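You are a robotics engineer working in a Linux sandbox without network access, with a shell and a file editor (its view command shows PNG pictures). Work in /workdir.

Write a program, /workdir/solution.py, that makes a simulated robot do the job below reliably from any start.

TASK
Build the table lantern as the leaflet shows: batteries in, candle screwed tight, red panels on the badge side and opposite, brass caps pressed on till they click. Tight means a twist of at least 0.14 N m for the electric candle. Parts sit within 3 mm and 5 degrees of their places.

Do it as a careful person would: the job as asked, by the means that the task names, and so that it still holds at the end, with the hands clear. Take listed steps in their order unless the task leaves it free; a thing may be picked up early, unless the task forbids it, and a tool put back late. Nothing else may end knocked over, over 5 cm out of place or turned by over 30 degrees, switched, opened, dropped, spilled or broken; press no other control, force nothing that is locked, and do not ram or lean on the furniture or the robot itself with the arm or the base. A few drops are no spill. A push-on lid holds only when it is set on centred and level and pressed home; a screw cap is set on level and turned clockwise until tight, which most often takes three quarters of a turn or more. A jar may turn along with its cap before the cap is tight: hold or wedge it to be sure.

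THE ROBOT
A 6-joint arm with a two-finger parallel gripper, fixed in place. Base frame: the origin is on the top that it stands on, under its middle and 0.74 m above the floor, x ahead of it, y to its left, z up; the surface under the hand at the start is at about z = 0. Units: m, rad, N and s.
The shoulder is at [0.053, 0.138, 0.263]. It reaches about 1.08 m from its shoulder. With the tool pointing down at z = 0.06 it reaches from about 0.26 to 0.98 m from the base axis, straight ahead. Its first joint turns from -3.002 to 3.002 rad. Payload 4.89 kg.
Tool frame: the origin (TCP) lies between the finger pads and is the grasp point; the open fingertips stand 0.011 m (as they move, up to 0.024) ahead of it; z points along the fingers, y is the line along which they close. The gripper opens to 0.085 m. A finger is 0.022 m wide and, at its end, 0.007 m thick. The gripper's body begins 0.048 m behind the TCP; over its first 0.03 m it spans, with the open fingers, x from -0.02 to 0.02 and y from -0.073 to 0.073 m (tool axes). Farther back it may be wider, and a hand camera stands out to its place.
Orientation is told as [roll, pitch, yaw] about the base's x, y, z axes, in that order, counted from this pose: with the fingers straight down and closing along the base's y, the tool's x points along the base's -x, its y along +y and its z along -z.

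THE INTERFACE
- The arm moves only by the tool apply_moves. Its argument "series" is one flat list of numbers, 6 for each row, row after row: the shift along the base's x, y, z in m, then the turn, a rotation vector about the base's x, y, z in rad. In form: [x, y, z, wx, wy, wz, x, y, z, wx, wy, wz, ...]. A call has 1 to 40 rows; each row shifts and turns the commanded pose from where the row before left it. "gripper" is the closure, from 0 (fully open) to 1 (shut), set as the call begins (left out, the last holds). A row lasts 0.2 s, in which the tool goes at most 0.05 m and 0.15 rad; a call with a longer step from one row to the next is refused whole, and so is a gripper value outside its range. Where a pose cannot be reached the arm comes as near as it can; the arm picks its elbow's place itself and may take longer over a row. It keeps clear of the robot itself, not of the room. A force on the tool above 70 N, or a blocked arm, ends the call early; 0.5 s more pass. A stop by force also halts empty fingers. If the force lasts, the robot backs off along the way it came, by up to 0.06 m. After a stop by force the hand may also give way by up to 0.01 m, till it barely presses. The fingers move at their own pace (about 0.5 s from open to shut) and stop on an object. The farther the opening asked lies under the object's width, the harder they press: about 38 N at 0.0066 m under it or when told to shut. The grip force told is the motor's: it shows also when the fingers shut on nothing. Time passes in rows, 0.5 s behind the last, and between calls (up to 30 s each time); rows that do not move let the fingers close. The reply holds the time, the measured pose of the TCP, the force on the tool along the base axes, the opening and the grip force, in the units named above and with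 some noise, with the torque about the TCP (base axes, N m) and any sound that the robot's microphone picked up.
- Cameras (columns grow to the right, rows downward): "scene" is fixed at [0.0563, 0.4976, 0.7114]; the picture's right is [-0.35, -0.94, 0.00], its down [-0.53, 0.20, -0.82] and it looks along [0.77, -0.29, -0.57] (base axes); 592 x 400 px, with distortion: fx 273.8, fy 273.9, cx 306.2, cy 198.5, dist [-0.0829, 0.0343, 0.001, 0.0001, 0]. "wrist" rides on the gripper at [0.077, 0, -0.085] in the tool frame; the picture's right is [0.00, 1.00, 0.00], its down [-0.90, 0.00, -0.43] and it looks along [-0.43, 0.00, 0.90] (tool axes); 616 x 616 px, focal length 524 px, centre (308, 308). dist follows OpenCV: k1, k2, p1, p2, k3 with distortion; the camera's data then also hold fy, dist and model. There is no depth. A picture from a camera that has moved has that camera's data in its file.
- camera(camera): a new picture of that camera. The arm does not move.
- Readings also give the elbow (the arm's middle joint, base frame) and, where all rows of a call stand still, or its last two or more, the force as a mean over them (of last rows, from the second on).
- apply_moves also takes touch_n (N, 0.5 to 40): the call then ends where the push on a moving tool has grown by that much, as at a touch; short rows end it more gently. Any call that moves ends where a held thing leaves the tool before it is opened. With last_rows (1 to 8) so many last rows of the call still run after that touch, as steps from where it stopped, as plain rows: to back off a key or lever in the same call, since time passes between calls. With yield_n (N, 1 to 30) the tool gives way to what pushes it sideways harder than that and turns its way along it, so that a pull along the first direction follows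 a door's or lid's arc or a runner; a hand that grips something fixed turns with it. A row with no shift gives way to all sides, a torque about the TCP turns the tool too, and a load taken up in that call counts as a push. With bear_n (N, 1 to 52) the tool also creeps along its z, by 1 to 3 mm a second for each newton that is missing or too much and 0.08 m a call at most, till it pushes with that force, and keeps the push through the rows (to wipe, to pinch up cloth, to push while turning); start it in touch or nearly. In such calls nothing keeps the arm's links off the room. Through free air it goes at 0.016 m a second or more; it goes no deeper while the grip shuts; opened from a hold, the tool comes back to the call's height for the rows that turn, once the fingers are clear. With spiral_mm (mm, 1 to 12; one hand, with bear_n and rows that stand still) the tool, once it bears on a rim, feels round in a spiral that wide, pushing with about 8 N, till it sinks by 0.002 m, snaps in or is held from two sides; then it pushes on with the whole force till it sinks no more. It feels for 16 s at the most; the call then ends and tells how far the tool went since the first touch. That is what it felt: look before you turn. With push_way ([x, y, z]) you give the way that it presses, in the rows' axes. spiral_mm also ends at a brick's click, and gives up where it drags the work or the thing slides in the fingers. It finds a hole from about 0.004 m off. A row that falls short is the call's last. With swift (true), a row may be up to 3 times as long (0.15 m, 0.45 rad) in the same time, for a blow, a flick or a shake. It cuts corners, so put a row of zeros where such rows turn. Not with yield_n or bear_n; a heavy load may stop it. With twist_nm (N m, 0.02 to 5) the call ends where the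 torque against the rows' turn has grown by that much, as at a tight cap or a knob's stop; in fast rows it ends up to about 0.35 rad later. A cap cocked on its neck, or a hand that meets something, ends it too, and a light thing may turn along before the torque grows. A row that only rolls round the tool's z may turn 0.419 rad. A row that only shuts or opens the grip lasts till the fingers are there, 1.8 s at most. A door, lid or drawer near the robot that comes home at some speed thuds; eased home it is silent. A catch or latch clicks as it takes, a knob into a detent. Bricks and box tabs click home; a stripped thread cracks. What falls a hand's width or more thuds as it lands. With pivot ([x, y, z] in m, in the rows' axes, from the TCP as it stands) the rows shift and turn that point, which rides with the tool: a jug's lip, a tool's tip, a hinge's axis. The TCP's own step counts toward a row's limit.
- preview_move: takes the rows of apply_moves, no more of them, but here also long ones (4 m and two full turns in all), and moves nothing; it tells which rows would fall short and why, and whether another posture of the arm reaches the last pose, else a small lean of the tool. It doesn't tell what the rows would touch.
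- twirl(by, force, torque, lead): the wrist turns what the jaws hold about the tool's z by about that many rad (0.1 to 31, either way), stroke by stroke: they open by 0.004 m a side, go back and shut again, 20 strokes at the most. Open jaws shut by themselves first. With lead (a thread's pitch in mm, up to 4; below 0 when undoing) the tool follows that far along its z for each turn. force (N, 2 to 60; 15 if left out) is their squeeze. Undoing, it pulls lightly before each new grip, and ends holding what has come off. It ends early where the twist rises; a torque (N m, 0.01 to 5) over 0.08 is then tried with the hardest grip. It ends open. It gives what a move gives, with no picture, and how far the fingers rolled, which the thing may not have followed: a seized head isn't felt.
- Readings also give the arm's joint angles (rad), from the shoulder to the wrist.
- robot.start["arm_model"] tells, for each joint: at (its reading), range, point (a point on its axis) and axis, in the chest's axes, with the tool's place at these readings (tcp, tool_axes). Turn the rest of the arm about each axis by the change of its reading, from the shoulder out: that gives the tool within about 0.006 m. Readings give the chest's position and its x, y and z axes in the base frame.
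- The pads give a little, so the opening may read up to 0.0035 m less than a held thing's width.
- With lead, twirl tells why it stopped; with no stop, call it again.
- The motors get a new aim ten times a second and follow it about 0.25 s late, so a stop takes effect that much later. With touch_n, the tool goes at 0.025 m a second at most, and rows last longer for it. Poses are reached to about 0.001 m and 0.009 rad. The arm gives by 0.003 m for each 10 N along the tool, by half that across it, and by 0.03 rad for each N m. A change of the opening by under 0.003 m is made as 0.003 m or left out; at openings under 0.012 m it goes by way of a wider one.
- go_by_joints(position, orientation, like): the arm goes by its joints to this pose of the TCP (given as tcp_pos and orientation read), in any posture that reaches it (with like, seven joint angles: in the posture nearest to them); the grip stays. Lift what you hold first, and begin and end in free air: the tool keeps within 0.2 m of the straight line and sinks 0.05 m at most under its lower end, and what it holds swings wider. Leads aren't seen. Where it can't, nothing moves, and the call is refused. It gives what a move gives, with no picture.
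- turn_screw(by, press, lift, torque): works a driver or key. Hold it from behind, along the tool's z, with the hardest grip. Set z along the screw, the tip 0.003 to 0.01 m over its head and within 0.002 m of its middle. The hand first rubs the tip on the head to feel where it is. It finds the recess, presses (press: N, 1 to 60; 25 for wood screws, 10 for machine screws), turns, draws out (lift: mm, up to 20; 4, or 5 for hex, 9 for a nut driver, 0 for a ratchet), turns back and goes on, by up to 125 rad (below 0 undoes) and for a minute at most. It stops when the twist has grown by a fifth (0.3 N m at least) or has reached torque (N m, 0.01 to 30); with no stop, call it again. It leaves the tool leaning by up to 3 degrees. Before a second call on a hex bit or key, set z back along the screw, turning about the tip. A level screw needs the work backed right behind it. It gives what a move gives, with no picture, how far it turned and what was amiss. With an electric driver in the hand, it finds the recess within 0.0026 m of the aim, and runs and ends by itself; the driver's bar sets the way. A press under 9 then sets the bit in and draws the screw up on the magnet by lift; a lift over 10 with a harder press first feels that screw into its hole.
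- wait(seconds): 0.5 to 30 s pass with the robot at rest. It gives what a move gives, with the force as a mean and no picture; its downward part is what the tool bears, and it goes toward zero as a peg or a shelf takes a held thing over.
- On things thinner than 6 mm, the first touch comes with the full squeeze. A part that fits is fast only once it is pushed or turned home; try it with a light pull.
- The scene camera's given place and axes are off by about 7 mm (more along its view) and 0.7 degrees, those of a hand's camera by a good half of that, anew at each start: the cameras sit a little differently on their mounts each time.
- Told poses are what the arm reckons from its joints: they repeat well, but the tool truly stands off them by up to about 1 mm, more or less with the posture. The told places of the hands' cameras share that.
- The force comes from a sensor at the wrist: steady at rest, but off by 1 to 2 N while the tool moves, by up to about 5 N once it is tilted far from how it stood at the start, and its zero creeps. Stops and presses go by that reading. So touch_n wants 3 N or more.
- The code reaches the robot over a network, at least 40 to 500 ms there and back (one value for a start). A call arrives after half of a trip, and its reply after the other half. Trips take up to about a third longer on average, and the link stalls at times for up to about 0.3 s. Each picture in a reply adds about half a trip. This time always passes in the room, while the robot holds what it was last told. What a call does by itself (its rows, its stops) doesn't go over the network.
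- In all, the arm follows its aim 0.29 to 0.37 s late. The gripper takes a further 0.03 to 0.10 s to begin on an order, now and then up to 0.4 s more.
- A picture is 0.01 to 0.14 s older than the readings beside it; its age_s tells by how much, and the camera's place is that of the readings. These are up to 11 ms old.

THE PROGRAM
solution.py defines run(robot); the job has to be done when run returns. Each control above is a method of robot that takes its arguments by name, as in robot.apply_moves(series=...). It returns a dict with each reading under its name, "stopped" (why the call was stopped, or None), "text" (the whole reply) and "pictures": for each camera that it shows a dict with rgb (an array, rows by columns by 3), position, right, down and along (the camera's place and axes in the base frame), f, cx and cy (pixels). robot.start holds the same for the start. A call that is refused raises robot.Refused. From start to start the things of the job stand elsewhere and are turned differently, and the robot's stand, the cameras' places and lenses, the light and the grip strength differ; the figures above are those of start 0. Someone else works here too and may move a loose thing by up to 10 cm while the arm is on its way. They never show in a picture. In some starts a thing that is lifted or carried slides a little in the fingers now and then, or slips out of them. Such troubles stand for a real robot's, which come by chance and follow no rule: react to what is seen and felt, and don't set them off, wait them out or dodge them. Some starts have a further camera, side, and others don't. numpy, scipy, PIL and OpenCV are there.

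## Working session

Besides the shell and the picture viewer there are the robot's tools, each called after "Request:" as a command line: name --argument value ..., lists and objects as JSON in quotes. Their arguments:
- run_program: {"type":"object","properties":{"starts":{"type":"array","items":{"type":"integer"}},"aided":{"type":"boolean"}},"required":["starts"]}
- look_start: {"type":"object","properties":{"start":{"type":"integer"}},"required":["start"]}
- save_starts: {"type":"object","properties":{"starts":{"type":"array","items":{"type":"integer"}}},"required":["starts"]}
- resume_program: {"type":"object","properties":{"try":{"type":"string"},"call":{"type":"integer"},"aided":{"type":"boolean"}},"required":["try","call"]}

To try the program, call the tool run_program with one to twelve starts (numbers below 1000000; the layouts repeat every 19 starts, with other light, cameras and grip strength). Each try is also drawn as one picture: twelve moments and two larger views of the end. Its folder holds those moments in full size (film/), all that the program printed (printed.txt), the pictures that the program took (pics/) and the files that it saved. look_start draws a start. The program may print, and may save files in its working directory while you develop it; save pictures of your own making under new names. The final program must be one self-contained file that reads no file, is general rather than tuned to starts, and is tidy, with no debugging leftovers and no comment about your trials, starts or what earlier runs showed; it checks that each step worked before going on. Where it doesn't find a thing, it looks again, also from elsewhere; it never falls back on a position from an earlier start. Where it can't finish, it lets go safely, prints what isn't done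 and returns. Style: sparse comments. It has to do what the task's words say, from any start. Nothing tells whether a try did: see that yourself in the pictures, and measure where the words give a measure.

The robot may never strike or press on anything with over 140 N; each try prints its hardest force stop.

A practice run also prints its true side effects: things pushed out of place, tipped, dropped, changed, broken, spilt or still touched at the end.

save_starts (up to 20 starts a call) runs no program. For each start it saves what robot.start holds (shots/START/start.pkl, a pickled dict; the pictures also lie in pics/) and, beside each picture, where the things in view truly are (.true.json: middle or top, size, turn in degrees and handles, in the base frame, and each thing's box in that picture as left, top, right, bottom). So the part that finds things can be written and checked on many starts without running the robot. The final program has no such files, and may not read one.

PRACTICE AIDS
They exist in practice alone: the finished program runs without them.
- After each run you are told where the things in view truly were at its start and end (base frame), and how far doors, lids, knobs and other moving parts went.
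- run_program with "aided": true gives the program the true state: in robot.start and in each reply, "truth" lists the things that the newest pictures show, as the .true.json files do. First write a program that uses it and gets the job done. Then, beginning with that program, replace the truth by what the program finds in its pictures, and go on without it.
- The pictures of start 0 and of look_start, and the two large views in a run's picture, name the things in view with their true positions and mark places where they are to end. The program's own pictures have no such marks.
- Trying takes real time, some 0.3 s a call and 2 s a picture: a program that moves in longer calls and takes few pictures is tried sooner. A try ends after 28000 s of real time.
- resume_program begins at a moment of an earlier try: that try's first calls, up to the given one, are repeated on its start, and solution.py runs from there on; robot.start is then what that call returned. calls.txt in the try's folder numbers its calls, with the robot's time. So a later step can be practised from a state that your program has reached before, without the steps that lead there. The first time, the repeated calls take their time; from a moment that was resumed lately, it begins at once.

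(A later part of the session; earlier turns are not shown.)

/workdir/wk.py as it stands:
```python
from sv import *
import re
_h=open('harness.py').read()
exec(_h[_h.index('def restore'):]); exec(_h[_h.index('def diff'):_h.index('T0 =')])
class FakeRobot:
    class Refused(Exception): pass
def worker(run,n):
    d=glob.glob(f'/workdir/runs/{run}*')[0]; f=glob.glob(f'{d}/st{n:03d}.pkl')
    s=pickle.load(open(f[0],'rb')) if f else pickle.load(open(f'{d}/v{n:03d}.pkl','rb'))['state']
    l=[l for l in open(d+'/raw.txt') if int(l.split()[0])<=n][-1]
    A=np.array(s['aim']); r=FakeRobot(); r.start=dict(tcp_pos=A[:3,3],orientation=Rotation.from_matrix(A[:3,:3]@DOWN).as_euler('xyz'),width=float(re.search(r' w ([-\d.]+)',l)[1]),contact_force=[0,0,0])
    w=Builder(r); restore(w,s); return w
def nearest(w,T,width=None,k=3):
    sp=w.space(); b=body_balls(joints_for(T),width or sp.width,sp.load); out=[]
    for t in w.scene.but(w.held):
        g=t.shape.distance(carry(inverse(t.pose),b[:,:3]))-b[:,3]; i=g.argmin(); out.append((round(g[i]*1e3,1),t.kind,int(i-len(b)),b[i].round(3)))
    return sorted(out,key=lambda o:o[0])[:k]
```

```bash
cd /workdir && cat dry.py && cat e3.py && cat full.py && cat build.py && ls && nproc
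```

```text
"""dry.py [-v] run... : plan the whole job offline from a run's first full state"""
from wk import *
import wk,dev,traceback,warnings; warnings.simplefilter("ignore")
LOGS=[]
import os
def _log(*a):
    LOGS.append(a)
    if os.environ.get("V") and a[0][0]!=" ": print(round(time.process_time()),*a,file=sys.stderr,flush=True)
dev.log=_log
dev.diff=diff; dev.save=lambda w:0
class Fake:
    class Refused(Exception): pass
    def __init__(s,T): s.T=T; s.w=.085; s.start=s.read(); s.next=0; s.q=[]
    def read(s,stopped=None):
        return dict(tcp_pos=s.T[:3,3].copy(),orientation=Rotation.from_matrix(s.T[:3,:3]@DOWN).as_euler('xyz'),width=s.w,contact_force=[0,0,0],torque=[0,0,0],stopped=stopped,text='',grasp_force=0)
    def apply_moves(s,series,gripper=None,**k):
        for r in np.reshape(series,(-1,6)): s.T=pose(s.T[:3,3]+r[:3],rot(r[3:])@s.T[:3,:3]); q=joints_for(s.T); s.q+=[q]*(q is not None)
        if gripper is not None: s.w=max((1-gripper)*OPEN,s.next); s.next=0
        return s.read()
class Dry(Builder):
    def snap(s):
        if s.held: s.held.pose=s.arm.tool@s.hold
        class V:
            def without_load(s): return s
        return V()
    def restock(s,k): raise SystemExit('restock '+k)
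    def see_leaflet(s,*a): pass
    def confirm(s,*a): pass
    def see_hold(s,*a): pass
    def see_lantern(s,v): return s.base.pose
    def find_lantern(s): s.base_moved=False
    def close_on(s,tool,g): s.arm.robot.next=g.least; return super().close_on(tool,g)
    def lower(s,goal,*st): s.arm.line(s.over(goal,max(st[-1][0],0)))
    def push(s,t,*a): return True
    def screw(s,c):
        s.close_on,keep=(lambda *a:1/0),s.close_on
        try: super().screw(c)
        except ZeroDivisionError: pass
        finally: s.close_on=keep
    def press(s,part):
        th=s.arm.through; s.arm.through=lambda *st,**k: th((shifted(st[-1][0],.008*EZ),.04))
        try: super().press(part)
        finally: s.arm.through=th
def first_state(run):
    for f in sorted(glob.glob(f'runs/{run}*/st*.pkl')):
        s=pickle.load(open(f,'rb'))
        if 'take_stock' not in s['chores']: return s
def dry(s,change=None):
    LOGS.clear(); w=Dry(Fake(np.array(s['aim']))); restore(w,s); t=time.time(); w.arm.robot.w=0
    if change: change(w)
    for L in w.scene.all('leaflet'):
        if shoulder_gap(L)<.011: w.nudge(L)
    import io,contextlib; o=io.StringIO()
    with contextlib.redirect_stdout(o):
        try: w.build(); w.finish()
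        except SystemExit as e: print(e)
        except Exception as e: print(' '.join(traceback.format_exc().split(chr(10))[-5:])[-300:])
    q=np.array(w.arm.robot.q); c=collections.Counter(a[0] for a in LOGS)
    return f"{time.time()-t:.0f}s down {c['DOWN']} slide {[a[1] for a in LOGS if a[0]=='SLIDE']} q {q.min(0)[:2].round(1)} {dict(collections.Counter(o.getvalue().strip().split(chr(10))))}"
if __name__=='__main__':
    for r in sys.argv[1:]:
        if r=='-v': continue
        print(r,dry(first_state(r)),flush=True)
        if '-v' in sys.argv:
            for a in LOGS:
                if a[0][0]!=' ': print(*a)
ODDS = dict(battery=0, candle=0, post=.3, panel=.45, strip=.45, frame=.4, cap=.3)
class Clumsy(Builder):
    skip = []; dropping = False
    def free_seats(s, kind=None):
        return [x for x in super().free_seats(kind) if x not in s.skip and ODDS[x.kind]]
    def insert(s, seats):
        s.dropping = not s.held.astray and s.rng.random() < ODDS[s.held.kind]
        super().insert(seats)
    def go(s, T):
        if not (s.dropping and s.held): return super().go(T)
        s.dropping = False; arm = s.arm
        route = s.space().route(arm.aim, T)
        poses = [P for a, b in zip(route, route[1:]) for P in joint_line(a, b)]
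        n = s.rng.integers(1, len(poses))
        arm.follow(poses[:n]); arm.follow(poses[n:n + 1], gripper=0.3); arm.grip(0); arm.lose_track()
        log('INJECTED', s.held.kind); raise Trouble('dropped')
def run(robot):
    w = Clumsy(Counted(robot)); w.rng = np.random.default_rng(int(abs(robot.start['tcp_pos'][0]) * 1e4))
    if STATE: restore(w, STATE)
    att = w.attempt; n = [0, 0]
    def attempt(a, *k):
        r = att(a, *k)
        if a == w.step:
            done = sum(t.secured for t in w.seated)
            n[:] = [n[0] + w.unsettled if done == n[1] else 0, done]
            if n[0] > 4:
                seat = (w.free_seats() or [None])[0]
                if w.held or not seat or seat.kind in ('post', 'frame'): raise SystemError('dev stop')
                log('GIVE UP', seat.kind); n[0] = 0; w.last_seen.clear()
                w.scene.things = [t for t in w.scene.things if t.seat or not t.astray]
                left = [t for t in w.scene.all(seat.kind) if not t.seat]
                seat = next(x for x in w.free_seats(seat.kind) if sum(t.red == x.red for t in left) < sum(y.red == x.red for y in w.free_seats(x.kind)))
                w.skip.append(seat); NEEDED[seat.kind] -= 1
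                if seat.kind == 'panel': w.skip.append(SEATS[SEATS.index(seat) + 4])
        return r
    w.attempt = attempt
    try:
        w.build(); w.finish()
    except SystemError: pass
    except Exception:
        log(traceback.format_exc())
    log('END', w.arm.reading['time_s'], time.process_time())
def run(robot):
    w = Builder(Counted(robot))
    if STATE: restore(w, STATE)
    att = w.attempt; n = [0]
    def attempt(a, *k):
        r = att(a, *k); n[0] += w.unsettled and a == w.step
        if n[0] > 6: raise SystemError('dev stop')
        return r
    w.attempt = attempt
    try:
        w.build(); w.finish()
    except SystemError: pass
    except Exception:
        log(traceback.format_exc()); raise
    log('END', w.arm.reading['time_s'], time.process_time())
"""build.py [final | script.py [run_dir call]]"""
import glob,sys,pickle,re
s=''.join(open(f).read() for f in sorted(glob.glob('/workdir/src/[a-y]_*.py')))
a=sys.argv[1:]
if not a or a[0]=='final':
    s=''.join(l for l in s.splitlines(True) if not l.rstrip().endswith('# DEV'))
else:
    s+='\n\n'+open('/workdir/harness.py').read()
    if len(a)>1:
        d=glob.glob(f'/workdir/runs/{a[1]}*')[0]; n=int(a[2])
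        f=glob.glob(f'{d}/st{n:03d}.pkl'); st=pickle.load(open(f[0],'rb')) if f else pickle.load(open(f'{d}/v{n:03d}.pkl','rb'))['state']
        s+=f'\nSTATE={st!r}\nCALLS[0]={n}\n'
    else: s+='\nSTATE=None\n'
    s+=open(a[0]).read()
open('/workdir/solution.py','w').write(s)
base0.py
blk.py
build.py
cal1.npy
d1.py
d2.py
d3.py
d4.py
d5.py
d6.py
dev.py
dims.py
dry.py
e1.py
e2.py
e3.py
e4.py
ed.py
full.py
harness.py
hd.py
lg.sh
log.txt
mont.py
o1.txt
o2.txt
p1.py
p2.py
p3.py
p4.py
pics
pk.py
probe_self.py
raw.sh
raw.txt
rc.sh
rec.sh
runs
s44.pkl
self2.pkl
shots
solution.py
src
src_bak_026
src_bak_032
start0
sv.py
t1.py
t10.py
t11.py
t12.py
t13.py
t14.py
t15.py
t16.py
t17.py
t18.py
t19.py
t2.py
t20.py
t21.py
t22.py
t23.py
t24.py
t25.py
t26.py
t27.py
t28.py
t29.py
t3.py
t30.py
t31.py
t4.py
t40.py
t41.py
t42.py
t43.py
t44.py
t45.py
t46.py
t47.py
t5.py
t6.py
t7.py
t8.py
t9.py
top.py
tt.py
v
why.py
wk.py
x1.py
x2.py
x3.py
x4.py
x5.py
2
```

```bash
cd /workdir && cat t46.py && cat rec.sh lg.sh
```

```text
from t45 import *
def items():
  seen=[]
  for k,(run,kind,ns) in enumerate(cases):
    for j,T in enumerate(pickle.load(open(f'v/drop{k}.pkl','rb'))):
        x=Thing(kind,T); x.astray=True
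        if any(r==run and np.linalg.norm(x.centre-c)<.01 for r,c in seen): continue
        seen.append((run,x.centre))
        if sys.argv[1:] and kind not in sys.argv and str(k) not in sys.argv: continue
        w=worker(run,ns[-1]); w.scene.things=[t for t in w.scene.things if t.seat or t.kind not in ('battery','candle')]+[x]
        yield k,run,w,x
def att(x): return round(float(np.degrees(np.arccos(abs(x.pose[2,1]))) if x.kind in('panel','strip') else np.degrees(np.arccos(x.pose[2,2]))))
if __name__=='__main__':
  for k,run,w,x in items():
    w.scene.things=w.scene.but(*w.scene.all('leaflet')) if not w.planner(x).can_take(w.planner(x).rough) else w.scene.things
    t=time.time(); out=[len(w.scene.all('leaflet')),k,run[-3:],x.kind,(x.centre*1e3).round().astype(int),att(x)]
    for step in range(8):
        pl=w.planner(x)
        if pl.move(x.pose,*w.goals(x)): out.append('SEAT'); break
        n=sum(bool(pl.taking_here(g)) for g in pl.grips+pl.rough)
        place,m=pl.detour(*w.goals(x))
        if not m:
            s=pl.stroke()
            if not s: out.append(f'NONE({n})'); break
            if len(s.poses)==2:
                x.pose=s.poses[1]@inverse(s.poses[0])@x.pose; out.append('rake%.0f'%(apart(*s.poses)[0]*1e3))
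                if pl.room(x.pose)>.002:
                    c=x.centre; nrm=x.pose[:3,1]*np.sign(x.pose[2,1]); x.pose=pose(np.r_[c[:2],w.scene.z+.0025],rot(unit(np.cross(nrm,EZ))*np.arccos(min(nrm[2],1))))@pose(-c)@x.pose
            else:
                wall=min((a for a,_ in pl.walls() if a[:3,1]@s.direction<-.99),key=lambda a:np.linalg.norm(carry(a,.062*EY)-x.centre)); out.append('swing')
                lo=carry(inverse(wall)@x.pose,x.shape.cloud).min(0); x.pose=wall@pose((0,.0075,0.0005),rot(EX*(PI/2+LEAN)))@pose(-lo*(0,1,1))@inverse(wall)@x.pose
            continue
        out.append(f'n{n} w{m.grip.width*1e3:.0f}>up{place[2,2]:.0f}'); x.pose=place
    print(*out,f'{time.time()-t:.0f}s',flush=True)
#!/bin/bash
# only lines that concern recovery
python3 - "$@" <<'PY'
import sys,re,glob
L=open(glob.glob(f'/workdir/runs/{sys.argv[1]}*')[0]+'/log.txt').read().split('\n')
a=int(sys.argv[2]) if sys.argv[2:] else 0; b=int(sys.argv[3]) if sys.argv[3:] else 9999
show=False; last=None; started=False
for l in L:
    m=re.match(r'\[(\d+) \d+s\] *(.*)',l)
    if not m: 
        if 'Error' in l or 'File' in l: print(l)
        continue
    n,t=int(m[1]),m[2]
    if t.startswith(('INJECTED','SETBACK')): show=started=True
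    if t.startswith('TAKE'):
        z=float(re.search(r',([-\d.]+)\)',t)[1]); tilt=float(re.search(r'tilt ([\d.]+)',t)[1]); k=t.split()[1]
        show=started and not (k in('post','panel','strip') and tilt<6 and (23<z<25.6 or 3<z<5.6))
    if show and a<=n<=b and not t.startswith(('lantern','true','push','slots','SETBACK dropped','seen','slid','twist')) and 'slipped out' not in t and t!=last:
        last=t; t=re.sub(r' \[[-\d. ]{22,}\]$','',t); t=re.sub(r'(\d\d)\.\d',r'\1',t); t=re.sub(r' +',' ',t).replace('mm r','r')
        print(n,t[:110])
PY
#!/bin/bash
# lg.sh run [grep]
cat runs/$1*/log.txt | grep -vE "^  [a-z]" | sed -E 's/^\[([0-9]+) [0-9]+s\] */\1 /; s/ +/ /g; s/\[ /[/g; s/ \]/]/g; s/mm r/r/g; s/-0([,)])/0\1/g; s/np.float64//g' | grep -E "${2:-.}"
```

```bash
cd /workdir && (timeout 560 python3 dry.py 025_start38 025_start39 025_start40 025_start41 025_start42 025_start43 025_start44 025_start45 > o1.txt 2>&1 & timeout 560 python3 dry.py 025_start46 026_start47 026_start48 026_start50 026_start51 026_start52 026_start53 026_start56 > o2.txt 2>&1; wait); cat o1.txt o2.txt; ls runs | tail -50 | tr '\n' ' '
```

```text
025_start38 28s down 1 slide ['leaflet', 'leaflet'] q [-1.2 -0.6] {'the lantern is built': 1}
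025_start39 29s down 4 slide ['leaflet', 'leaflet'] q [-1.6 -0.1] {'the lantern is built': 1}
025_start40 20s down 1 slide ['leaflet', 'leaflet'] q [-1.6 -0.5] {'the lantern is built': 1}
Traceback (most recent call last):
  File "/workdir/dry.py", line 63, in <module>
    print(r,dry(first_state(r)),flush=True)
            ~~~^^^^^^^^^^^^^^^^
  File "/workdir/dry.py", line 49, in dry
    LOGS.clear(); w=Dry(Fake(np.array(s['aim']))); restore(w,s); t=time.time(); w.arm.robot.w=0
                                      ~^^^^^^^
TypeError: 'NoneType' object is not subscriptable
025_start46 32s down 3 slide ['leaflet', 'leaflet'] q [-1.6 -0.5] {'the lantern is built': 1}
026_start47 46s down 5 slide ['leaflet', 'leaflet', 'leaflet', 'leaflet'] q [-1.7 -0.9] {'the lantern is built': 1}
026_start48 23s down 3 slide [] q [-1.2 -0.2] {'the lantern is built': 1}
026_start50 21s down 3 slide ['base'] q [-1.1 -0.1] {'the lantern is built': 1}
026_start51 22s down 2 slide [] q [-1.2 -0.1] {'the lantern is built': 1}
026_start52 25s down 3 slide ['leaflet', 'leaflet'] q [-1.6 -0.3] {'the lantern is built': 1}
026_start53 22s down 1 slide ['leaflet', 'leaflet'] q [-1.6 -0.4] {'the lantern is built': 1}
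026_start56 51s down 4 slide ['leaflet', 'leaflet', 'leaflet', 'leaflet'] q [-1.6 -0.7] {'the lantern is built': 1}
025_start38 025_start39 025_start40 025_start42 025_start43 025_start44 025_start45 025_start46 026_start47 026_start48 026_start49 026_start50 026_start51 026_start52 026_start53 026_start54 026_start55 026_start56 026_start57 027_start22 028_start38 029_start38 030_start63 030_start66 030_start68 030_start73 030_start74 030_start76 031_start76 032_start74 033_start101 033_start103 033_start106 033_start108 033_start111 033_start76 034_start120 034_start121 034_start122 034_start123 034_start124 034_start125 035_start122 036_start122 037_start122 038_start122 039_start122 040_start122 041_start122 042_start122 
```

```bash
cd /workdir && cat src/e_arm.py src/f_worker.py
```

```text
# ---------------------------------------------------------------- the arm

SHOULDER, MAST = np.array([0.06, 0.0, 0.263]), np.array([-0.082, -0.204])
UPPER_ARM, FOREARM, WRIST, SIDESTEP, HAND = 0.425, 0.392, 0.1, 0.134, 0.242
JOINT_LOW = np.array([-2.4, -1.0, 0.22, -1.0, 0.45, -2.98])
JOINT_HIGH = np.array([2.0, 1.8, 2.72, 4.6, 2.6, 2.98])
LEEWAY, OPEN = 0.2, 0.085
NO_LOAD = np.zeros((0, 3))


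class Trouble(Exception):
    """A step did not go as planned."""


class Blocked(Trouble):
    """The arm cannot get to where it should."""


def joints_for(T, leeway=0.0):
    """The joint angles for a tool pose with the elbow up, or None."""
    z = T[:3, 2]
    hub = T[:3, 3] - HAND * z - SHOULDER
    swing = heading(hub) - np.arcsin(min(SIDESTEP / np.hypot(hub[0], hub[1]), 1))
    ahead, left = np.array([np.cos(swing), np.sin(swing), 0]), np.array([-np.sin(swing), np.cos(swing), 0])
    pitch = np.arctan2(-z @ ahead, -z[2])
    link = np.cos(pitch) * ahead - np.sin(pitch) * EZ
    out, up = (hub - WRIST * link) @ ahead, (hub - WRIST * link)[2]
    cosine = (out ** 2 + up ** 2 - UPPER_ARM ** 2 - FOREARM ** 2) / (2 * UPPER_ARM * FOREARM)
    if abs(cosine) > 1:
        return None
    elbow = np.arccos(cosine)
    lift = np.arctan2(out, up) - np.arctan2(FOREARM * np.sin(elbow), UPPER_ARM + FOREARM * cosine)
    roll = np.arctan2(link @ T[:3, 1], -link @ T[:3, 0])
    q = np.array([swing, lift, elbow, lift + elbow - pitch, np.arccos(np.clip(z @ left, -1, 1)), roll])
    return q if np.all((JOINT_LOW - leeway < q) & (q < JOINT_HIGH + leeway)) else None


def skeleton(q):
    """The arm's left direction, its elbow, wrist and hub, and the tool pose."""
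    ahead, left = np.array([np.cos(q[0]), np.sin(q[0]), 0]), np.array([-np.sin(q[0]), np.cos(q[0]), 0])
    pitch = q[1] + q[2] - q[3]
    elbow = SHOULDER + UPPER_ARM * (np.sin(q[1]) * ahead + np.cos(q[1]) * EZ)
    wrist = elbow + FOREARM * (np.sin(q[1] + q[2]) * ahead + np.cos(q[1] + q[2]) * EZ)
    hub = wrist + SIDESTEP * left + WRIST * (np.cos(pitch) * ahead - np.sin(pitch) * EZ)
    axes = rot(EZ * q[0]) @ rot(EY * pitch) @ rot(EX * (PI / 2 - q[4])) @ DOWN @ rot(EZ * q[5])
    return left, elbow, wrist, hub, pose(hub + HAND * axes[:, 2], axes)


def tool_at(q):
    return skeleton(q)[-1]


def beads(a, b, radius, count):
    return np.c_[a + np.linspace(0, 1, count)[:, None] * (b - a), np.full(count, radius)]


def packed(low, high):
    """Balls that fill a box given in mm."""
    low, high = np.minimum(low, high) * MM, np.maximum(low, high) * MM
    r = min(high - low) / 2
    grid = [np.linspace(a + r, b - r, 1 + int(np.ceil((b - a - 2 * r) / (1.4 * r) - 0.01))) for a, b in zip(low, high)]
    return np.array([(*p, r) for p in itertools.product(*grid)] + [(*p, 0) for p in itertools.product(*zip(low, high))])


@functools.cache
def hand_balls(width):
    """The hand at an opening given in mm, as balls in the tool's frame."""
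    tip, half = fingertip(width * MM) / MM, width / 2
    boxes = [((-20, -65 - width / 10, -85), (20, 65 + width / 10, -58)), ((-20, -40, -70), (20, 40, -48)),
             ((-58, -18, -128), (-35, 18, -92)), ((40, -16, -135), (101, 16, -88))]
    for s in (-1, 1):
        boxes += [((-11, s * half, tip - 38), (11, s * (half + 7), tip)),
                  ((-12, s * (half + 3), tip - 45), (12, s * (half + 13), tip - 12)),
                  ((-17, s * (half + 2), tip - 60), (17, s * (half + 31), tip - 42)),
                  ((-19, s * half, -70), (19, s * (53 + 0.24 * width), tip - 58))]
    return np.concatenate([packed(*box) for box in boxes] + [beads(-0.11 * EZ, -0.15 * EZ, 0.042, 3)])


def body_balls(q, width, load):
    """The arm, the hand and the points that it carries, or None where the robot would meet itself."""
    left, elbow, wrist, hub, T = skeleton(q)
    side, z = wrist + SIDESTEP * left, T[:3, 2]
    hand = np.concatenate([hand_balls(round(width / MM)), np.c_[load, np.zeros(len(load))]])
    hand = np.c_[carry(T, hand[:, :3]), hand[:, 3]]
    limbs = np.concatenate([beads(SHOULDER - 0.12 * EZ, SHOULDER, 0.08, 3),
                            beads(SHOULDER + 0.14 * left, elbow + 0.14 * left, 0.07, 13),
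                            beads(elbow + 0.15 * left, elbow + 0.01 * left, 0.068, 5),
                            beads(elbow + 0.007 * left, wrist + 0.007 * left, 0.046, 17)])
    if np.min(cdist(hand[:, :3], limbs[:, :3]) - hand[:, 3:] - limbs[:, 3]) < 0.011:
        return None
    if np.min(np.linalg.norm(limbs[:, :2] - MAST, axis=1) - limbs[:, 3]) < 0.062:
        return None
    return np.concatenate([hand, limbs, [(*wrist, 0.061), (*(SHOULDER + 0.14 * left), 0.076)],
                           beads(wrist - 0.02 * left, side, 0.047, 5),
                           beads(side + 0.2 * (side - hub), hub, 0.045, 4), beads(hub - 0.02 * z, hub + 0.07 * z, 0.045, 3)])


def shoulder_gap(thing, swing=-1.3):
    """How near the shoulder comes to a thing as the arm swings from the left to this angle."""
    swings = np.linspace(1.0, swing, 60)
    path = SHOULDER + 0.14 * np.c_[-np.sin(swings), np.cos(swings), 0 * swings]
    return thing.shape.distance(carry(inverse(thing.pose), path)).min() - 0.076


def joint_line(a, b):
    """Tool poses, a row apart, that take the joints straight from a to b."""
    steps = max(1, int(np.ceil(np.abs(b - a).max() / 0.14)))
    while True:
        poses = [tool_at(a + (b - a) * t) for t in np.linspace(0, 1, steps + 1)]
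        most = np.max([np.divide(apart(*pair), (0.046, 0.14)) for pair in zip(poses, poses[1:])])
        if most <= 1:
            return poses[1:]
        steps = int(steps * most) + 1


def straight(A, B, stride=0.04):
    return between(A, B, max(1, int(np.ceil(np.max(np.divide(apart(A, B), (stride, min(0.14, 8 * stride))))))))


class Space:
    """Tells where the arm may go among some things, with a given opening and load."""

    def __init__(self, things, floor, width=OPEN, load=NO_LOAD, slack=0.0):
        self.things = [(t.shape, inverse(t.pose), t.centre) for t in things]
        self.floor, self.width, self.load, self.slack = floor, width, load, slack

    def gaps(self, postures):
        """The clearance at each posture, or -1 all through if any cannot be taken."""
        balls = []
        for q in postures:
            balls.append(None if q is None else body_balls(q, self.width, self.load))
            if balls[-1] is None:
                return np.full(len(postures), -1.0)
        centres, radii = np.array(balls)[..., :3], np.array(balls)[..., 3]
        heights = centres[..., 2] - radii - self.floor
        gaps = np.minimum(np.minimum(5 * heights, heights + 0.005), 0.04)
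        for shape, back, middle in self.things:
            close = np.sum((centres - middle) ** 2, axis=-1) < (radii + shape.radius + 0.05) ** 2
            if close.any():
                gaps[close] = np.minimum(gaps[close], shape.distance(carry(back, centres[close])) - radii[close])
        return gaps.min(1) + self.slack

    def gap(self, *poses):
        """The least clearance on straight lines through these tool poses."""
        way = list(poses[:1]) + [T for pair in zip(poses, poses[1:]) for T in straight(*pair, 0.015)]
        postures = [joints_for(T) for T in way]
        least = self.gaps(postures).min()
        return -1.0 if least > -1 and np.abs(np.diff(postures, axis=0)).max(initial=0) > 0.5 else least

    def open_between(self, a, b, room, first=1.0, last=1.0):
        """Whether the joints can go straight with this much room, or less near a tight end."""
        length = np.abs(b - a) @ (0.8, 0.8, 0.55, 0.35, 0.35, 0.1)
        t = np.linspace(0, 1, int(length / 0.02) + 4)
        first, last = (0.6 * min(gap, 3 * gap - 0.001) for gap in (first, last))
        need = np.minimum(np.minimum(first + 8 * room * length * t, last + 8 * room * length * (1 - t)), room)
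        return all(np.all(self.gaps(a + (b - a) * t[k::4, None]) > need[k::4]) for k in (2, 0, 1, 3))

    def route(self, A, B):
        """Postures that lead from one tool pose to the other, straight or up and over, or None."""
        a, b = joints_for(A, LEEWAY), joints_for(B, LEEWAY / 3)
        if a is None or b is None:
            return None
        first, last = self.gaps([a, b])
        for room in (0.025, 0.012, 0.005):
            if self.open_between(a, b, room, first, last):
                return [a, b]
            leaving, coming = [], []
            for height, righted in itertools.product(self.floor + np.arange(0.16, 0.56, 0.065), (False, True)):
                for T, q, gap, found, others in ((A, a, first, leaving, coming), (B, b, last, coming, leaving)):
                    via = raised(T, height, righted)
                    if via is None or any(np.abs(via - v).max() < 0.03 for v in found):
                        continue
                    if self.open_between(q, via, room, gap):
                        found.append(via)
                        for other in others[:-3:-1]:
                            if self.open_between(via, other, room):
                                return [a, via, other, b] if found is leaving else [a, other, via, b]
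        return None

    def way_out(self, T):
        """Postures that wind from a hemmed-in pose up into open air, found by a random tree, or None."""
        chance, ways = np.random.default_rng(0), [(T, [joints_for(T, LEEWAY)])]
        for _ in range(1500 if joints_for(T, LEEWAY) is not None else 0):
            A, way = ways[min(int(chance.exponential(0.2 * len(ways))), len(ways) - 1)]
            gap = self.gaps(way[-1:])[0]
            if A[2, 3] > self.floor + 0.36 and gap > 0.025:
                return way
            B = pose(A[:3, 3] + 0.01 * (EZ - A[:3, 2]) + chance.normal(0, 0.015, 3), rot(chance.normal(0, 0.08, 3)) @ A[:3, :3])
            q = joints_for(B)
            if q is not None and self.open_between(way[-1], q, 0.006, gap):
                direct = len(way) > 1 and self.open_between(way[-2], q, 0.006, self.gaps(way[-2:-1])[0])
                ways.append((B, (way[:-1] if direct else way) + [q]))
                ways.sort(key=lambda w: -w[0][2, 3])
        return None

    def winding_route(self, A, B):
        out, home = self.way_out(A), self.way_out(B)
        across = out and home and self.route(tool_at(out[-1]), tool_at(home[-1]))
        return across and out[:-1] + across + home[-2::-1]


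def raised(T, height, righted):
    """A posture with the tool over this pose, drawn in or out as far as the reach needs."""
    axes = T[:3, :3]
    if righted:
        axes = rot(unit(np.cross(axes[:, 2], -EZ)) * np.arccos(np.clip(-axes[2, 2], -1, 1))) @ axes
    for scale in (1, 0.97, 0.94, 0.9, 0.85, 0.78, 0.7, 1.15, 1.4):
        q = joints_for(pose((*T[:2, 3] * scale, max(height, T[2, 3])), axes))
        if q is not None:
            return q
    return None


class Arm:
    def __init__(self, robot):
        self.robot, self.reading = robot, robot.start
        self.aim, self.doubt = self.tool, np.full(6, 0.3)
        self.clicked = self.leant = False

    @property
    def tool(self):
        return pose(self.reading["tcp_pos"], Rotation.from_euler("xyz", self.reading["orientation"]).as_matrix() @ DOWN)

    @property
    def width(self):
        return float(np.clip(self.reading["width"], 0, OPEN))

    @property
    def force(self):
        return np.array(self.reading["contact_force"])

    @property
    def twist(self):
        return self.reading["torque"][2]

    def heed_reply(self):
        """Notes what the last reply tells. Returns why the move counts as cut short, if it does."""
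        text = self.reading["text"]
        self.clicked |= "snap" in text or "click" in text
        if "leant on" in text and not self.leant:
            self.leant = True
            return "the arm touched something"
        return "a pose is out of reach" if "out of reach" in text else self.reading["stopped"]

    def follow(self, poses, **options):
        """Sends one row for each pose. Returns why the robot stopped, if it did."""
        for first in range(0, len(poses), 40):
            way = [self.aim] + poses[first:first + 40]
            rows = [(*(B[:3, 3] - A[:3, 3]), *rotvec(B[:3, :3] @ A[:3, :3].T)) for A, B in zip(way, way[1:])]
            self.reading = self.robot.apply_moves(series=[float(v) for row in rows for v in row], **options)
            self.aim, stopped, tool = way[-1], self.heed_reply(), self.tool
            if stopped and "row's line" in stopped:
                passed = [T for pair in zip(way, way[1:]) for T in [pair[0]] + straight(*pair, 0.0002)]
                self.aim = min(passed, key=lambda T: np.hypot(*np.multiply(apart(T, tool), (1, 0.05))))
                self.doubt += 50 * unit(np.multiply(rows[-1], (1, 1, 1, 0.05, 0.05, 0.05))) ** 2
            elif stopped or "bear_n" in options or "yield_n" in options:
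                self.lose_track()
            if stopped:
                return stopped
        return None

    def through(self, *stations, **options):
        """Goes straight from station to station, each a pose and the stride to reach it with."""
        poses = [self.aim]
        for T, stride in stations:
            poses += straight(poses[-1], T, stride)
        return self.follow(poses[1:], **options)

    def line(self, T, stride=0.04, **options):
        return self.through((T, stride), **options)

    def shift(self, by, stride=0.04, **options):
        return self.line(shifted(self.aim, by), stride, **options)

    def fly(self, poses, **options):
        """A move through free air, at whose end the reckoned aim is checked against the reading."""
        stopped = self.follow(poses + poses[-1:], **options)
        if stopped:
            raise Trouble(stopped)
        tool, gain = self.tool, self.doubt / (self.doubt + 1)
        self.aim = pose(self.aim[:3, 3] + gain[:3] * (tool - self.aim)[:3, 3],
                        rot(gain[3:] * rotvec(tool[:3, :3] @ self.aim[:3, :3].T)) @ self.aim[:3, :3])
        self.doubt = gain
        if apart(tool, self.aim)[0] > 0.003:
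            self.lose_track()

    def lose_track(self):
        self.aim, self.doubt = self.tool, np.full(6, 50.0)

    def grip(self, width):
        self.follow([self.aim] * 2, gripper=float(np.clip(1 - width / OPEN, 0, 1)))


# ---------------------------------------------------------------- moving and looking

CAMERA, GAZE = np.array([0.077, 0.0, -0.085]), unit(np.array([-0.43, 0.0, 0.9]))
# stages of survey poses: distance from the arm's axis, pitch of the tool, bearings in degrees
SURVEY = (((0.40, 0.44, (17, 50)), (0.60, 0.12, (45, 27, 9))),
          ((0.60, 0.12, (-9, -27)),),
          ((0.60, 0.12, (-45,)), (0.40, 0.44, (-50, -17))))


def bearing(point):
    return heading(point - SHOULDER)


class Worker:
    """The arm with its camera and what is known of the things around it."""

    def __init__(self, robot):
        self.arm, self.lens, self.scene = Arm(robot), Lens(), Scene((), Table())
        self.held, self.hold = None, None

    def space(self, *ignored):
        load = carry(self.hold, self.held.shape.cloud) if self.held else NO_LOAD
        return Space(self.scene.but(self.held, *ignored), self.scene.z, self.arm.width, load)

    def go(self, T):
        space = self.space()
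        route = space.route(self.arm.aim, T) or space.winding_route(self.arm.aim, T)
        if route is None:
            raise Blocked("no free way for the arm")
        legs = [joint_line(a, b) for a, b in zip(route, route[1:])]
        self.arm.fly([P for leg in legs for P in leg + leg[-1:]][:-1])

    def withdraw(self):
        spot = self.arm.aim[:3, 3]
        for T in (self.arm.aim, pose(spot, rot(EZ * bearing(spot)) @ DOWN)):
            if raised(T, 0.42, True) is not None:
                return self.go(tool_at(raised(T, 0.42, True)))
        raise Blocked("no free way up")

    def open_to(self, width):
        """Sets the opening of the empty fingers, first rising clear of anything that they would meet."""
        if Space(self.scene.things, self.scene.z, width).gap(self.arm.aim) < 0.004:
            self.withdraw()
        self.arm.grip(width)

    def snap(self):
        picture = self.arm.robot.camera(camera="wrist")["pictures"]["wrist"]
        if self.held:
            self.held.pose = self.arm.tool @ self.hold
        return View(picture, self.lens, self.arm.tool, self.arm.width, [copy.copy(self.held)] if self.held else [])

    def look(self, points, distance, earlier=(), ignored=(), slant=0.0):
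        """A view of the points from a free place, and from another side than the earlier views."""
        target, space, here = points.mean(0), self.space(), joints_for(self.arm.aim)
        others, options = self.scene.but(self.held, *ignored), []
        for far, lean, yaw in itertools.product((1, 1.3, 1.7), (0, 0.3, 0.6), np.arange(12) * PI / 6):
            axes = rot(EZ * bearing(target)) @ rot(-EY * lean) @ rot(EZ * yaw) @ rot(-EY * slant) @ DOWN
            eye = target - far * distance * axes @ GAZE
            T = pose(eye - axes @ CAMERA, axes)
            q = joints_for(T)
            if q is not None:
                alike = max((unit(target - v.pose[:3, 3]) @ axes @ GAZE for v in earlier), default=0)
                travel = 0 if here is None else np.abs(q - here).max()
                hidden = covered(eye, points, others).mean()
                options.append((far + lean + 0.1 * travel + 4 * hidden + 8 * max(alike - 0.8, 0), T))
        for _, T in sorted(options, key=lambda o: o[0]):
            if space.gap(T) > 0.015 and space.route(self.arm.aim, T):
                self.go(T)
                return self.snap()
        raise Blocked("no place to look from")

    def survey(self, arcs, offset):
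        """Views of the work area from above, from those poses that are free."""
        views = []
        for radius, pitch, bearings in arcs:
            for angle in np.radians(bearings) + offset:
                spot = SHOULDER[:2] + radius * np.array([np.cos(angle), np.sin(angle)])
                T = pose((*spot, 0.42), rot(EZ * angle) @ rot(EY * pitch) @ DOWN)
                if self.space().gap(T) > 0.005 and self.space().route(self.arm.aim, T):
                    self.go(T)
                    views.append(self.snap())
        return views
```

```bash
cd /workdir && cat src/h_seats.py src/i_finder.py; grep -n "RESTS" -A8 src/b_parts.py | head -60; cat top.py
```

```text
# ---------------------------------------------------------------- the lantern

class Seat:
    """A part's place in the base's frame."""

    def __init__(self, kind, place, red=False):
        self.kind, self.pose, self.red = kind, place, red


def side(k, z):
    """The middle of a side of the lantern; side 0 has the badge."""
    return turned(EZ, k * PI / 2) @ pose((0, -0.058, z))


# in the leaflet's order
SEATS = ([Seat("battery", pose((0.00835 * a, 0, 0.035))) for a in (-1, 1)]
         + [Seat("candle", pose(0.042 * EZ))]
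         + [Seat("post", level(0.058 * a, 0.058 * b, 0.014, k * PI / 2)) for k, (a, b) in enumerate(CORNERS)]
         + [Seat("panel", side(k, 0.035), red=k % 2 == 0) for k in range(4)]
         + [Seat("strip", side(k, 0.147)) for k in range(4)]
         + [Seat("frame", pose(0.185 * EZ))]
         + [Seat("cap", pose((0.058 * a, 0.058 * b, 0.1975))) for a, b in CORNERS])
NEEDED = collections.Counter(seat.kind for seat in SEATS)
# how far over its seat a part meets the rim, is surely past the rim, and is clear of the lantern
ENTRY = {"battery": 0.020, "candle": 0.013, "post": 0.021, "panel": 0.150, "strip": 0.038, "frame": 0.023, "cap": 0.0105}
INSIDE = {"battery": 0.0175, "candle": 0.009, "post": 0.013, "panel": 0.142, "strip": 0.030, "frame": 0.015, "cap": 0.0065}
CLEAR = {**ENTRY, "candle": 0.044, "panel": 0.173, "strip": 0.061}
HEADROOM = 0.025
THREAD_PITCH, TIGHT = 0.0032, 0.2
PATIENCE = 50


def lantern(T, *kinds):
    return [Thing(seat.kind, T @ seat.pose) for seat in SEATS if seat.kind in kinds]


def roomy_place(base, others, table):
    """The nearest pose of the base at which the arm reaches all round the lantern and no part is shut in."""
    def suits(T):
        for part in others:
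            if part.kind in ("battery", "candle", "panel", "strip") and np.linalg.norm(part.centre - T[:3, 3]) < 0.25:
                walls = [Thing("base", T)] if part.kind in ROUND else lantern(T, "post", "panel")
                if not Planner(part, walls, table).can_take():
                    return False
        for panel in lantern(T, "panel"):
            planner = Planner(panel, [], table)
            if all(planner.putting([panel.pose], 0.2, grip.tool, grip.width)[0] == np.inf for grip in planner.grips[:10]):
                return False
        return True

    marks = np.arange(-5, 6) * 0.015
    return next(Planner(base, others, table).slides(itertools.product(marks, marks, np.arange(-2, 3) * 0.2), suits), base.pose)


# ---------------------------------------------------------------- keeping track of things

class Finder(Worker):
    def __init__(self, robot):
        super().__init__(robot)
        self.base, self.base_moved, self.base_checked = None, False, False
        self.last_seen, self.surveys = {}, 0

    @property
    def seated(self):
        return [t for t in self.scene.things if t.seat]

    def free_seats(self, kind=None):
        taken = [t.seat for t in self.seated]
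        return [seat for seat in SEATS if seat not in taken and kind in (None, seat.kind)]

    def fresh_survey(self):
        """Views of the whole table. A swing to the right brings the shoulder forward, so the leaflet is sought first."""
        offset, views, unsure = (0.0, 0.15, -0.15)[self.surveys % 3], [], not self.scene.all("leaflet")
        self.surveys += 1
        self.withdraw()
        for arcs in SURVEY:
            if views and not self.lens.cast.any():
                self.lens.cast = table_colour(views)
            if views and unsure:
                self.scene.find_leaflet(Plan(views, *WORK_AREA))
            views += self.survey(arcs, offset)
        if not views:
            raise Blocked("no place to look from")
        return views

    def look_round(self):
        self.lens.error = np.eye(4)
        views = self.fresh_survey()
        self.base = self.scene.find_base(Plan(views, *WORK_AREA), self.lens)
        if self.base is None:
            raise Trouble("the lantern's base is not to be seen")
        self.find_large_things(Plan(views, *WORK_AREA))
        if not self.scene.all("leaflet") and self.surveys < 3:
            raise Trouble("the leaflet is not to be seen")
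        return views

    def find_parts(self, views):
        views += self.calibrate(views)
        plan = Plan(views, *WORK_AREA)
        self.find_large_things(plan)
        for kind in ("frame", "holder"):
            self.scene.add_found(kind, self.scene.find_flat(kind, plan), 1)
        for kind in ("candle", "battery", "cap"):
            self.follow_hints(kind, views)
        log('\n' + '\n'.join('  ' + t.kind + ' ' + desc(t.pose) for t in self.scene.things))  # DEV
        turned_right = facing_badge(self.base.pose, views, self.scene.but(self.base))
        if turned_right is None or not all(self.scene.all(kind) for kind in RACKS):
            raise Trouble("the badge or a rack is not to be seen")
        self.base.pose, self.base_moved = turned_right, False
        for part in self.scene.all("post") + self.scene.all("panel"):
            views += self.read_marks(part, views)

    def find_large_things(self, plan):
        scene = self.scene
        scene.things, scene.table.z = [self.base] + scene.all("leaflet"), self.base.pose[2, 3]
        scene.find_leaflet(plan)
        for kind in RACKS:
            scene.find_rack(kind, plan)
        scene.table.find_outline(plan.views, scene.things)

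    def calibrate(self, views):
        """Learns the table's height and colour and the camera's mounting from views round the base."""
        base, others, close = self.base, self.scene.but(self.base), []
        top = carry(base.pose, base.shape.edges[::8, 0])
        for _ in range(4):
            close.append(self.look(top, 0.27, close, [base]))
        for reach in (0.012, 0.003):
            base.pose = fit(base.shape, base.pose, views + close, (0.01, 0.01, 0.01, 0, 0, 0.1), others,
                            reach=reach, lens=self.lens).pose
        for view in close:
            self.see_lantern(view)
        base.pose[2, 3] = self.scene.table.z = self.feel_height() - 0.035
        for reach in (0.005, 0.002):
            base.pose = fit(base.shape, base.pose, views + close, (0.01, 0.01, 0, 0.002, 0.002, 0.1), others,
                            reach=reach, lens=self.lens).pose
        log('felt base', desc(base.pose), self.lens.error[:3, 3] * 1e3, rotvec(self.lens.error[:3, :3]) * 1e3)  # DEV
        base.pose = level(*base.pose[:3, 3], heading(base.pose[:3, 0]))
        turn = np.linspace(0, 4 * PI, 120)
        ring = carry(base.pose, np.c_[np.cos(turn), np.sin(turn), 0 * turn] * np.linspace(0.12, 0.14, 120)[:, None])
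        tints = tint_at(ring, views + close, self.scene.things)
        warmth = tints[:, 0] - tints[:, 2]
        self.lens.cast = self.lens.cast + np.median(tints[warmth < np.percentile(warmth, 60)], axis=0)
        return close

    def feel_height(self):
        """Touches the base's top with the shut fingers and returns its height."""
        self.open_to(0)
        spots = [carry(self.base.pose, (0.033 * a, 0.033 * b, 0.035)) for a, b in CORNERS]
        poses = [pose(spot + (fingertip(0) + 0.012) * EZ, rot(EZ * yaw) @ DOWN)
                 for spot in spots for yaw in np.arange(8) * PI / 4]
        above = max(poses, key=self.space(self.base).gap)
        self.go(shifted(above, 0.04 * EZ))
        self.see_lantern(self.snap())
        touched = self.arm.through((above, 0.005), (shifted(above, -0.025 * EZ), 0.001), touch_n=4)
        height = self.arm.tool[2, 3] - fingertip(0)
        self.arm.fly(straight(self.arm.aim, shifted(above, 0.05 * EZ)))
        if not touched or abs(height - spots[0][2]) > 0.008:
            raise Trouble("the base is not where it was seen")
        return height

    def follow_hints(self, kind, views):
        """Adds the round things that these views hint at and that close looks from two sides bear out."""
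        scene, visited, added = self.scene, [], []
        for hint in scene.find_round(kind, views):
            guess, close = Thing(kind, hint.pose), []
            if len(scene.all(kind)) == NEEDED[kind] or hint.score < CHANCE or len(visited) > 7:
                break
            if scene.room_for(guess) and all(np.linalg.norm(guess.centre - spot) > 0.04 for spot in visited):
                visited.append(guess.centre)
                with contextlib.suppress(Blocked):
                    for _ in range(2):
                        close.append(self.look(carry(guess.pose, guess.shape.cloud), 0.25, close))
                fits = [f for f in scene.find_round(kind, close) if near(f.pose, hint.pose, 0.1, 4)] + [hint]
                added += scene.add_found(kind, fits, NEEDED[kind])
                log('  hint', kind, desc(hint.pose), hint.score, '->', fits[0].score, [desc(t.pose) for t in added[-1:]])  # DEV
        return added

    def read_marks(self, part, views):
        """Reads a panel's colour or where a post's grooves lie. Returns the closer views that this took."""
        closer = []
        while len(closer) < 6:
            if part.kind == "panel":
                reading = part.red = is_red(part.pose, views + closer, self.scene.things)
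            else:
                reading = facing_grooves(part.pose, views + closer, self.scene.but(part), both=len(closer) < 3)
                part.pose = part.pose if reading is None else reading
            if reading is not None:
                log('  marks', part.kind, len(closer))  # DEV
                return closer
            closer.append(self.look(part.centre[None] + 0.03 * EZ, 0.3, closer, [part]))
        self.forget(part)
        raise Trouble(f"the sides of a {part.kind} are not to be seen")

    def lantern_shape(self):
        back = inverse(self.base.pose)
        return Assembly([(t.shape, back @ t.pose) for t in [self.base] + self.seated])

    def move_lantern(self, T):
        change = level(*T[:2, 3], self.scene.z, heading(T[:3, 0])) @ inverse(self.base.pose)
        for thing in [self.base] + self.seated:
            thing.pose = change @ thing.pose

    def see_lantern(self, view):
        """The base's pose as this view shows it. A poor view will do only after a check from elsewhere."""
        found = fit(self.lantern_shape(), self.base.pose, [view], (0.002, 0.002, 0.0002, 0, 0, 0.01),
                    self.scene.but(self.base, *self.seated), reach=0.003)
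        log('  lantern', diff(inverse(self.base.pose) @ found.pose), found.score, found.count)  # DEV
        if found.support > 1.5:
            return found.pose
        if self.base_checked:
            return self.base.pose
        self.base_moved = True
        raise Trouble("the lantern does not show where it was")

    def find_lantern(self):
        base, views = self.base, []
        shape, others = self.lantern_shape(), self.scene.but(base, self.held, *self.seated)
        for _ in range(4):
            views.append(self.look(base.pose[None, :3, 3] + 0.1 * EZ, 0.38, views, [base] + self.seated))
            plan, fits = Plan(views, base.pose[:2, 3] - 0.3, base.pose[:2, 3] + 0.3), []
            for T in plan.matches(shape, level(0, 0, self.scene.z), PI / 2, 4) + [base.pose]:
                nearest = min((T @ turned(EZ, k * PI / 2) for k in range(4)), key=lambda P: apart(P, base.pose)[1])
                badged = facing_badge(nearest, views, others)
                fits.append(fit(shape, nearest if badged is None else badged, views, ON_TABLE, others, reach=0.006))
            best = max(fits, key=lambda f: f.score * (f.count > 100))
            log('find lantern', desc(best.pose), best.score, best.count)  # DEV
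            if best.score > 0.42 and len(views) > 1:
                self.move_lantern(best.pose)
                self.base_moved, self.base_checked = False, True
                return
        raise Trouble("the lantern is not to be seen")

    def forget(self, thing):
        self.last_seen[thing.kind] = np.r_[thing.centre[:2], self.scene.z]
        self.scene.things.remove(thing)

    def see_leaflet(self, leaflet):
        """Corrects the leaflet's pose after it has been moved."""
        views = []
        with contextlib.suppress(Blocked):
            for end in (-0.12, 0.12):
                views.append(self.look(carry(leaflet.pose, [(end, 0.12, 0.21)]), 0.3, (), [leaflet]))
        found = fit(leaflet.shape, leaflet.pose, views, ON_TABLE, self.scene.but(leaflet), reach=0.012)
        log('  seen', diff(inverse(leaflet.pose) @ found.pose), found.score, found.count)  # DEV
        if found.support > 1:
            leaflet.pose = found.pose

    def restock(self, kind):
        """Looks for a missing thing: round the spot where it was last, then all over the table."""
        spot, views = self.last_seen.pop(kind, None), []
        if kind == "leaflet":
            return self.scene.find_leaflet(Plan(self.fresh_survey(), *WORK_AREA))
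        self.open_to(OPEN)
        if spot is not None:
            around = spot + 0.06 * np.array([(a, b, 0.2) for a, b in CORNERS + ((0, 0),)])
            for _ in range(4):
                views.append(self.look(around, 0.3 + 1.2 * SHAPES[kind].radius, views))
                if len(views) > 1 and self.search(kind, views):
                    return
        if not self.search(kind, views + self.fresh_survey()):
            raise Trouble(f"a {kind} is not to be found")

    def search(self, kind, views):
        """Adds missing things of this kind that show in their rack, in a seat or on the table."""
        scene, wanted, added = self.scene, NEEDED[kind], []
        fits = [(fit_racked(part, views, scene.things), None) for part in scene.empty_slots(kind)]
        for seat in self.free_seats(kind):
            fits.append((fit(SHAPES[kind], self.base.pose @ seat.pose, views, (0.0005, 0.0005, 0.002, 0, 0, 0),
                             scene.things, reach=0.003), seat))
        log('  slots', [(round(f.score, 2), f.count) for f, _ in fits])  # DEV
        for found, seat in sorted(fits, key=lambda pair: -pair[0].score):
            if found.score > 0.55 and found.count > 40 and len(scene.all(kind)) < wanted:
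                added.append(Thing(kind, self.base.pose @ seat.pose if seat else found.pose))
                added[-1].seat = seat
                scene.things.append(added[-1])
        if kind in ROUND:
            added += self.follow_hints(kind, views)
        elif len(scene.all(kind)) < wanted:
            added += scene.add_found(kind, scene.find_astray(kind, views), wanted, astray=True)
        log('search', kind, [desc(t.pose) for t in added])  # DEV
        for part in added:
            if not part.seat and (kind == "panel" or (kind == "post" and part.upright)):
                self.read_marks(part, views)
        return added

    def confirm(self, part, view):
        """Corrects the pose of a part that is about to be taken."""
        before, rest = part.pose, Scene(self.scene.but(part), self.scene.table)
        if part.astray:
            found = fit(part.shape, before, [view], (0.002, 0.002, 0.0007, 0.02, 0.02, 0.04), rest.things)
        elif f"{part.kind} rack" in RACKS:
            found = fit(part.shape, before, [view], (0.001, 0.001, 0.0003, 0.01, 0.003, 0.01), rest.things, before, 0.002)
        else:
            turn = 0 if part.kind in ROUND and part.upright else 0.1
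            found = fit(part.shape, before, [view], (0.004, 0.004, 0, 0, 0, turn), rest.things)
        log('  confirm', diff(inverse(before) @ found.pose), found.score, found.count)  # DEV
        for rival in rest.find_round(part.kind, [view]) if part.kind in ROUND else ():
            other = Thing(part.kind, rival.pose)
            if rival.score > found.score + 0.1 and np.linalg.norm(other.centre - part.centre) < 0.04 and rest.room_for(other):
                log('  rival', desc(rival.pose), rival.score)  # DEV
                found = rival
        if found.score < least_score(part.kind) - 0.02:
            self.forget(part)
            raise Trouble(f"the {part.kind} is not where it was")
        part.pose = found.pose
        if not near(before, part.pose, 0.007, 0.3):
            raise Trouble(f"the {part.kind} has shifted")
from wk import *
def top(w,S=380,extra=()):
    im=np.full((S,int(S*1.3),3),255,np.uint8); k=S/0.95
    px=lambda p: np.int32(np.c_[(0.3-p[:,1])*k,(1.0-p[:,0])*k])
    cv2.polylines(im,[px(w.scene.table.outline.reshape(-1,2))],True,(0,0,0))
    cv2.circle(im,tuple(map(int,px(SHOULDER[None])[0])),int(.92*k),(200,200,200))
    for t in sorted([*w.scene.things,*extra],key=lambda t:t.astray):
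        cv2.polylines(im,[cv2.convexHull(px(carry(t.pose,t.shape.cloud)))],True,(0,0,255) if t.astray else (90,90,90))
    return im
if __name__=='__main__':
    from t46 import items
    ims=[]
    for k,run,w,x in items():
        im=top(w); cv2.putText(im,f'{k} {x.kind}',(4,16),0,.6,(0,0,0),2); ims.append(im)
    mont(ims,'v/a.png',3,1)
```

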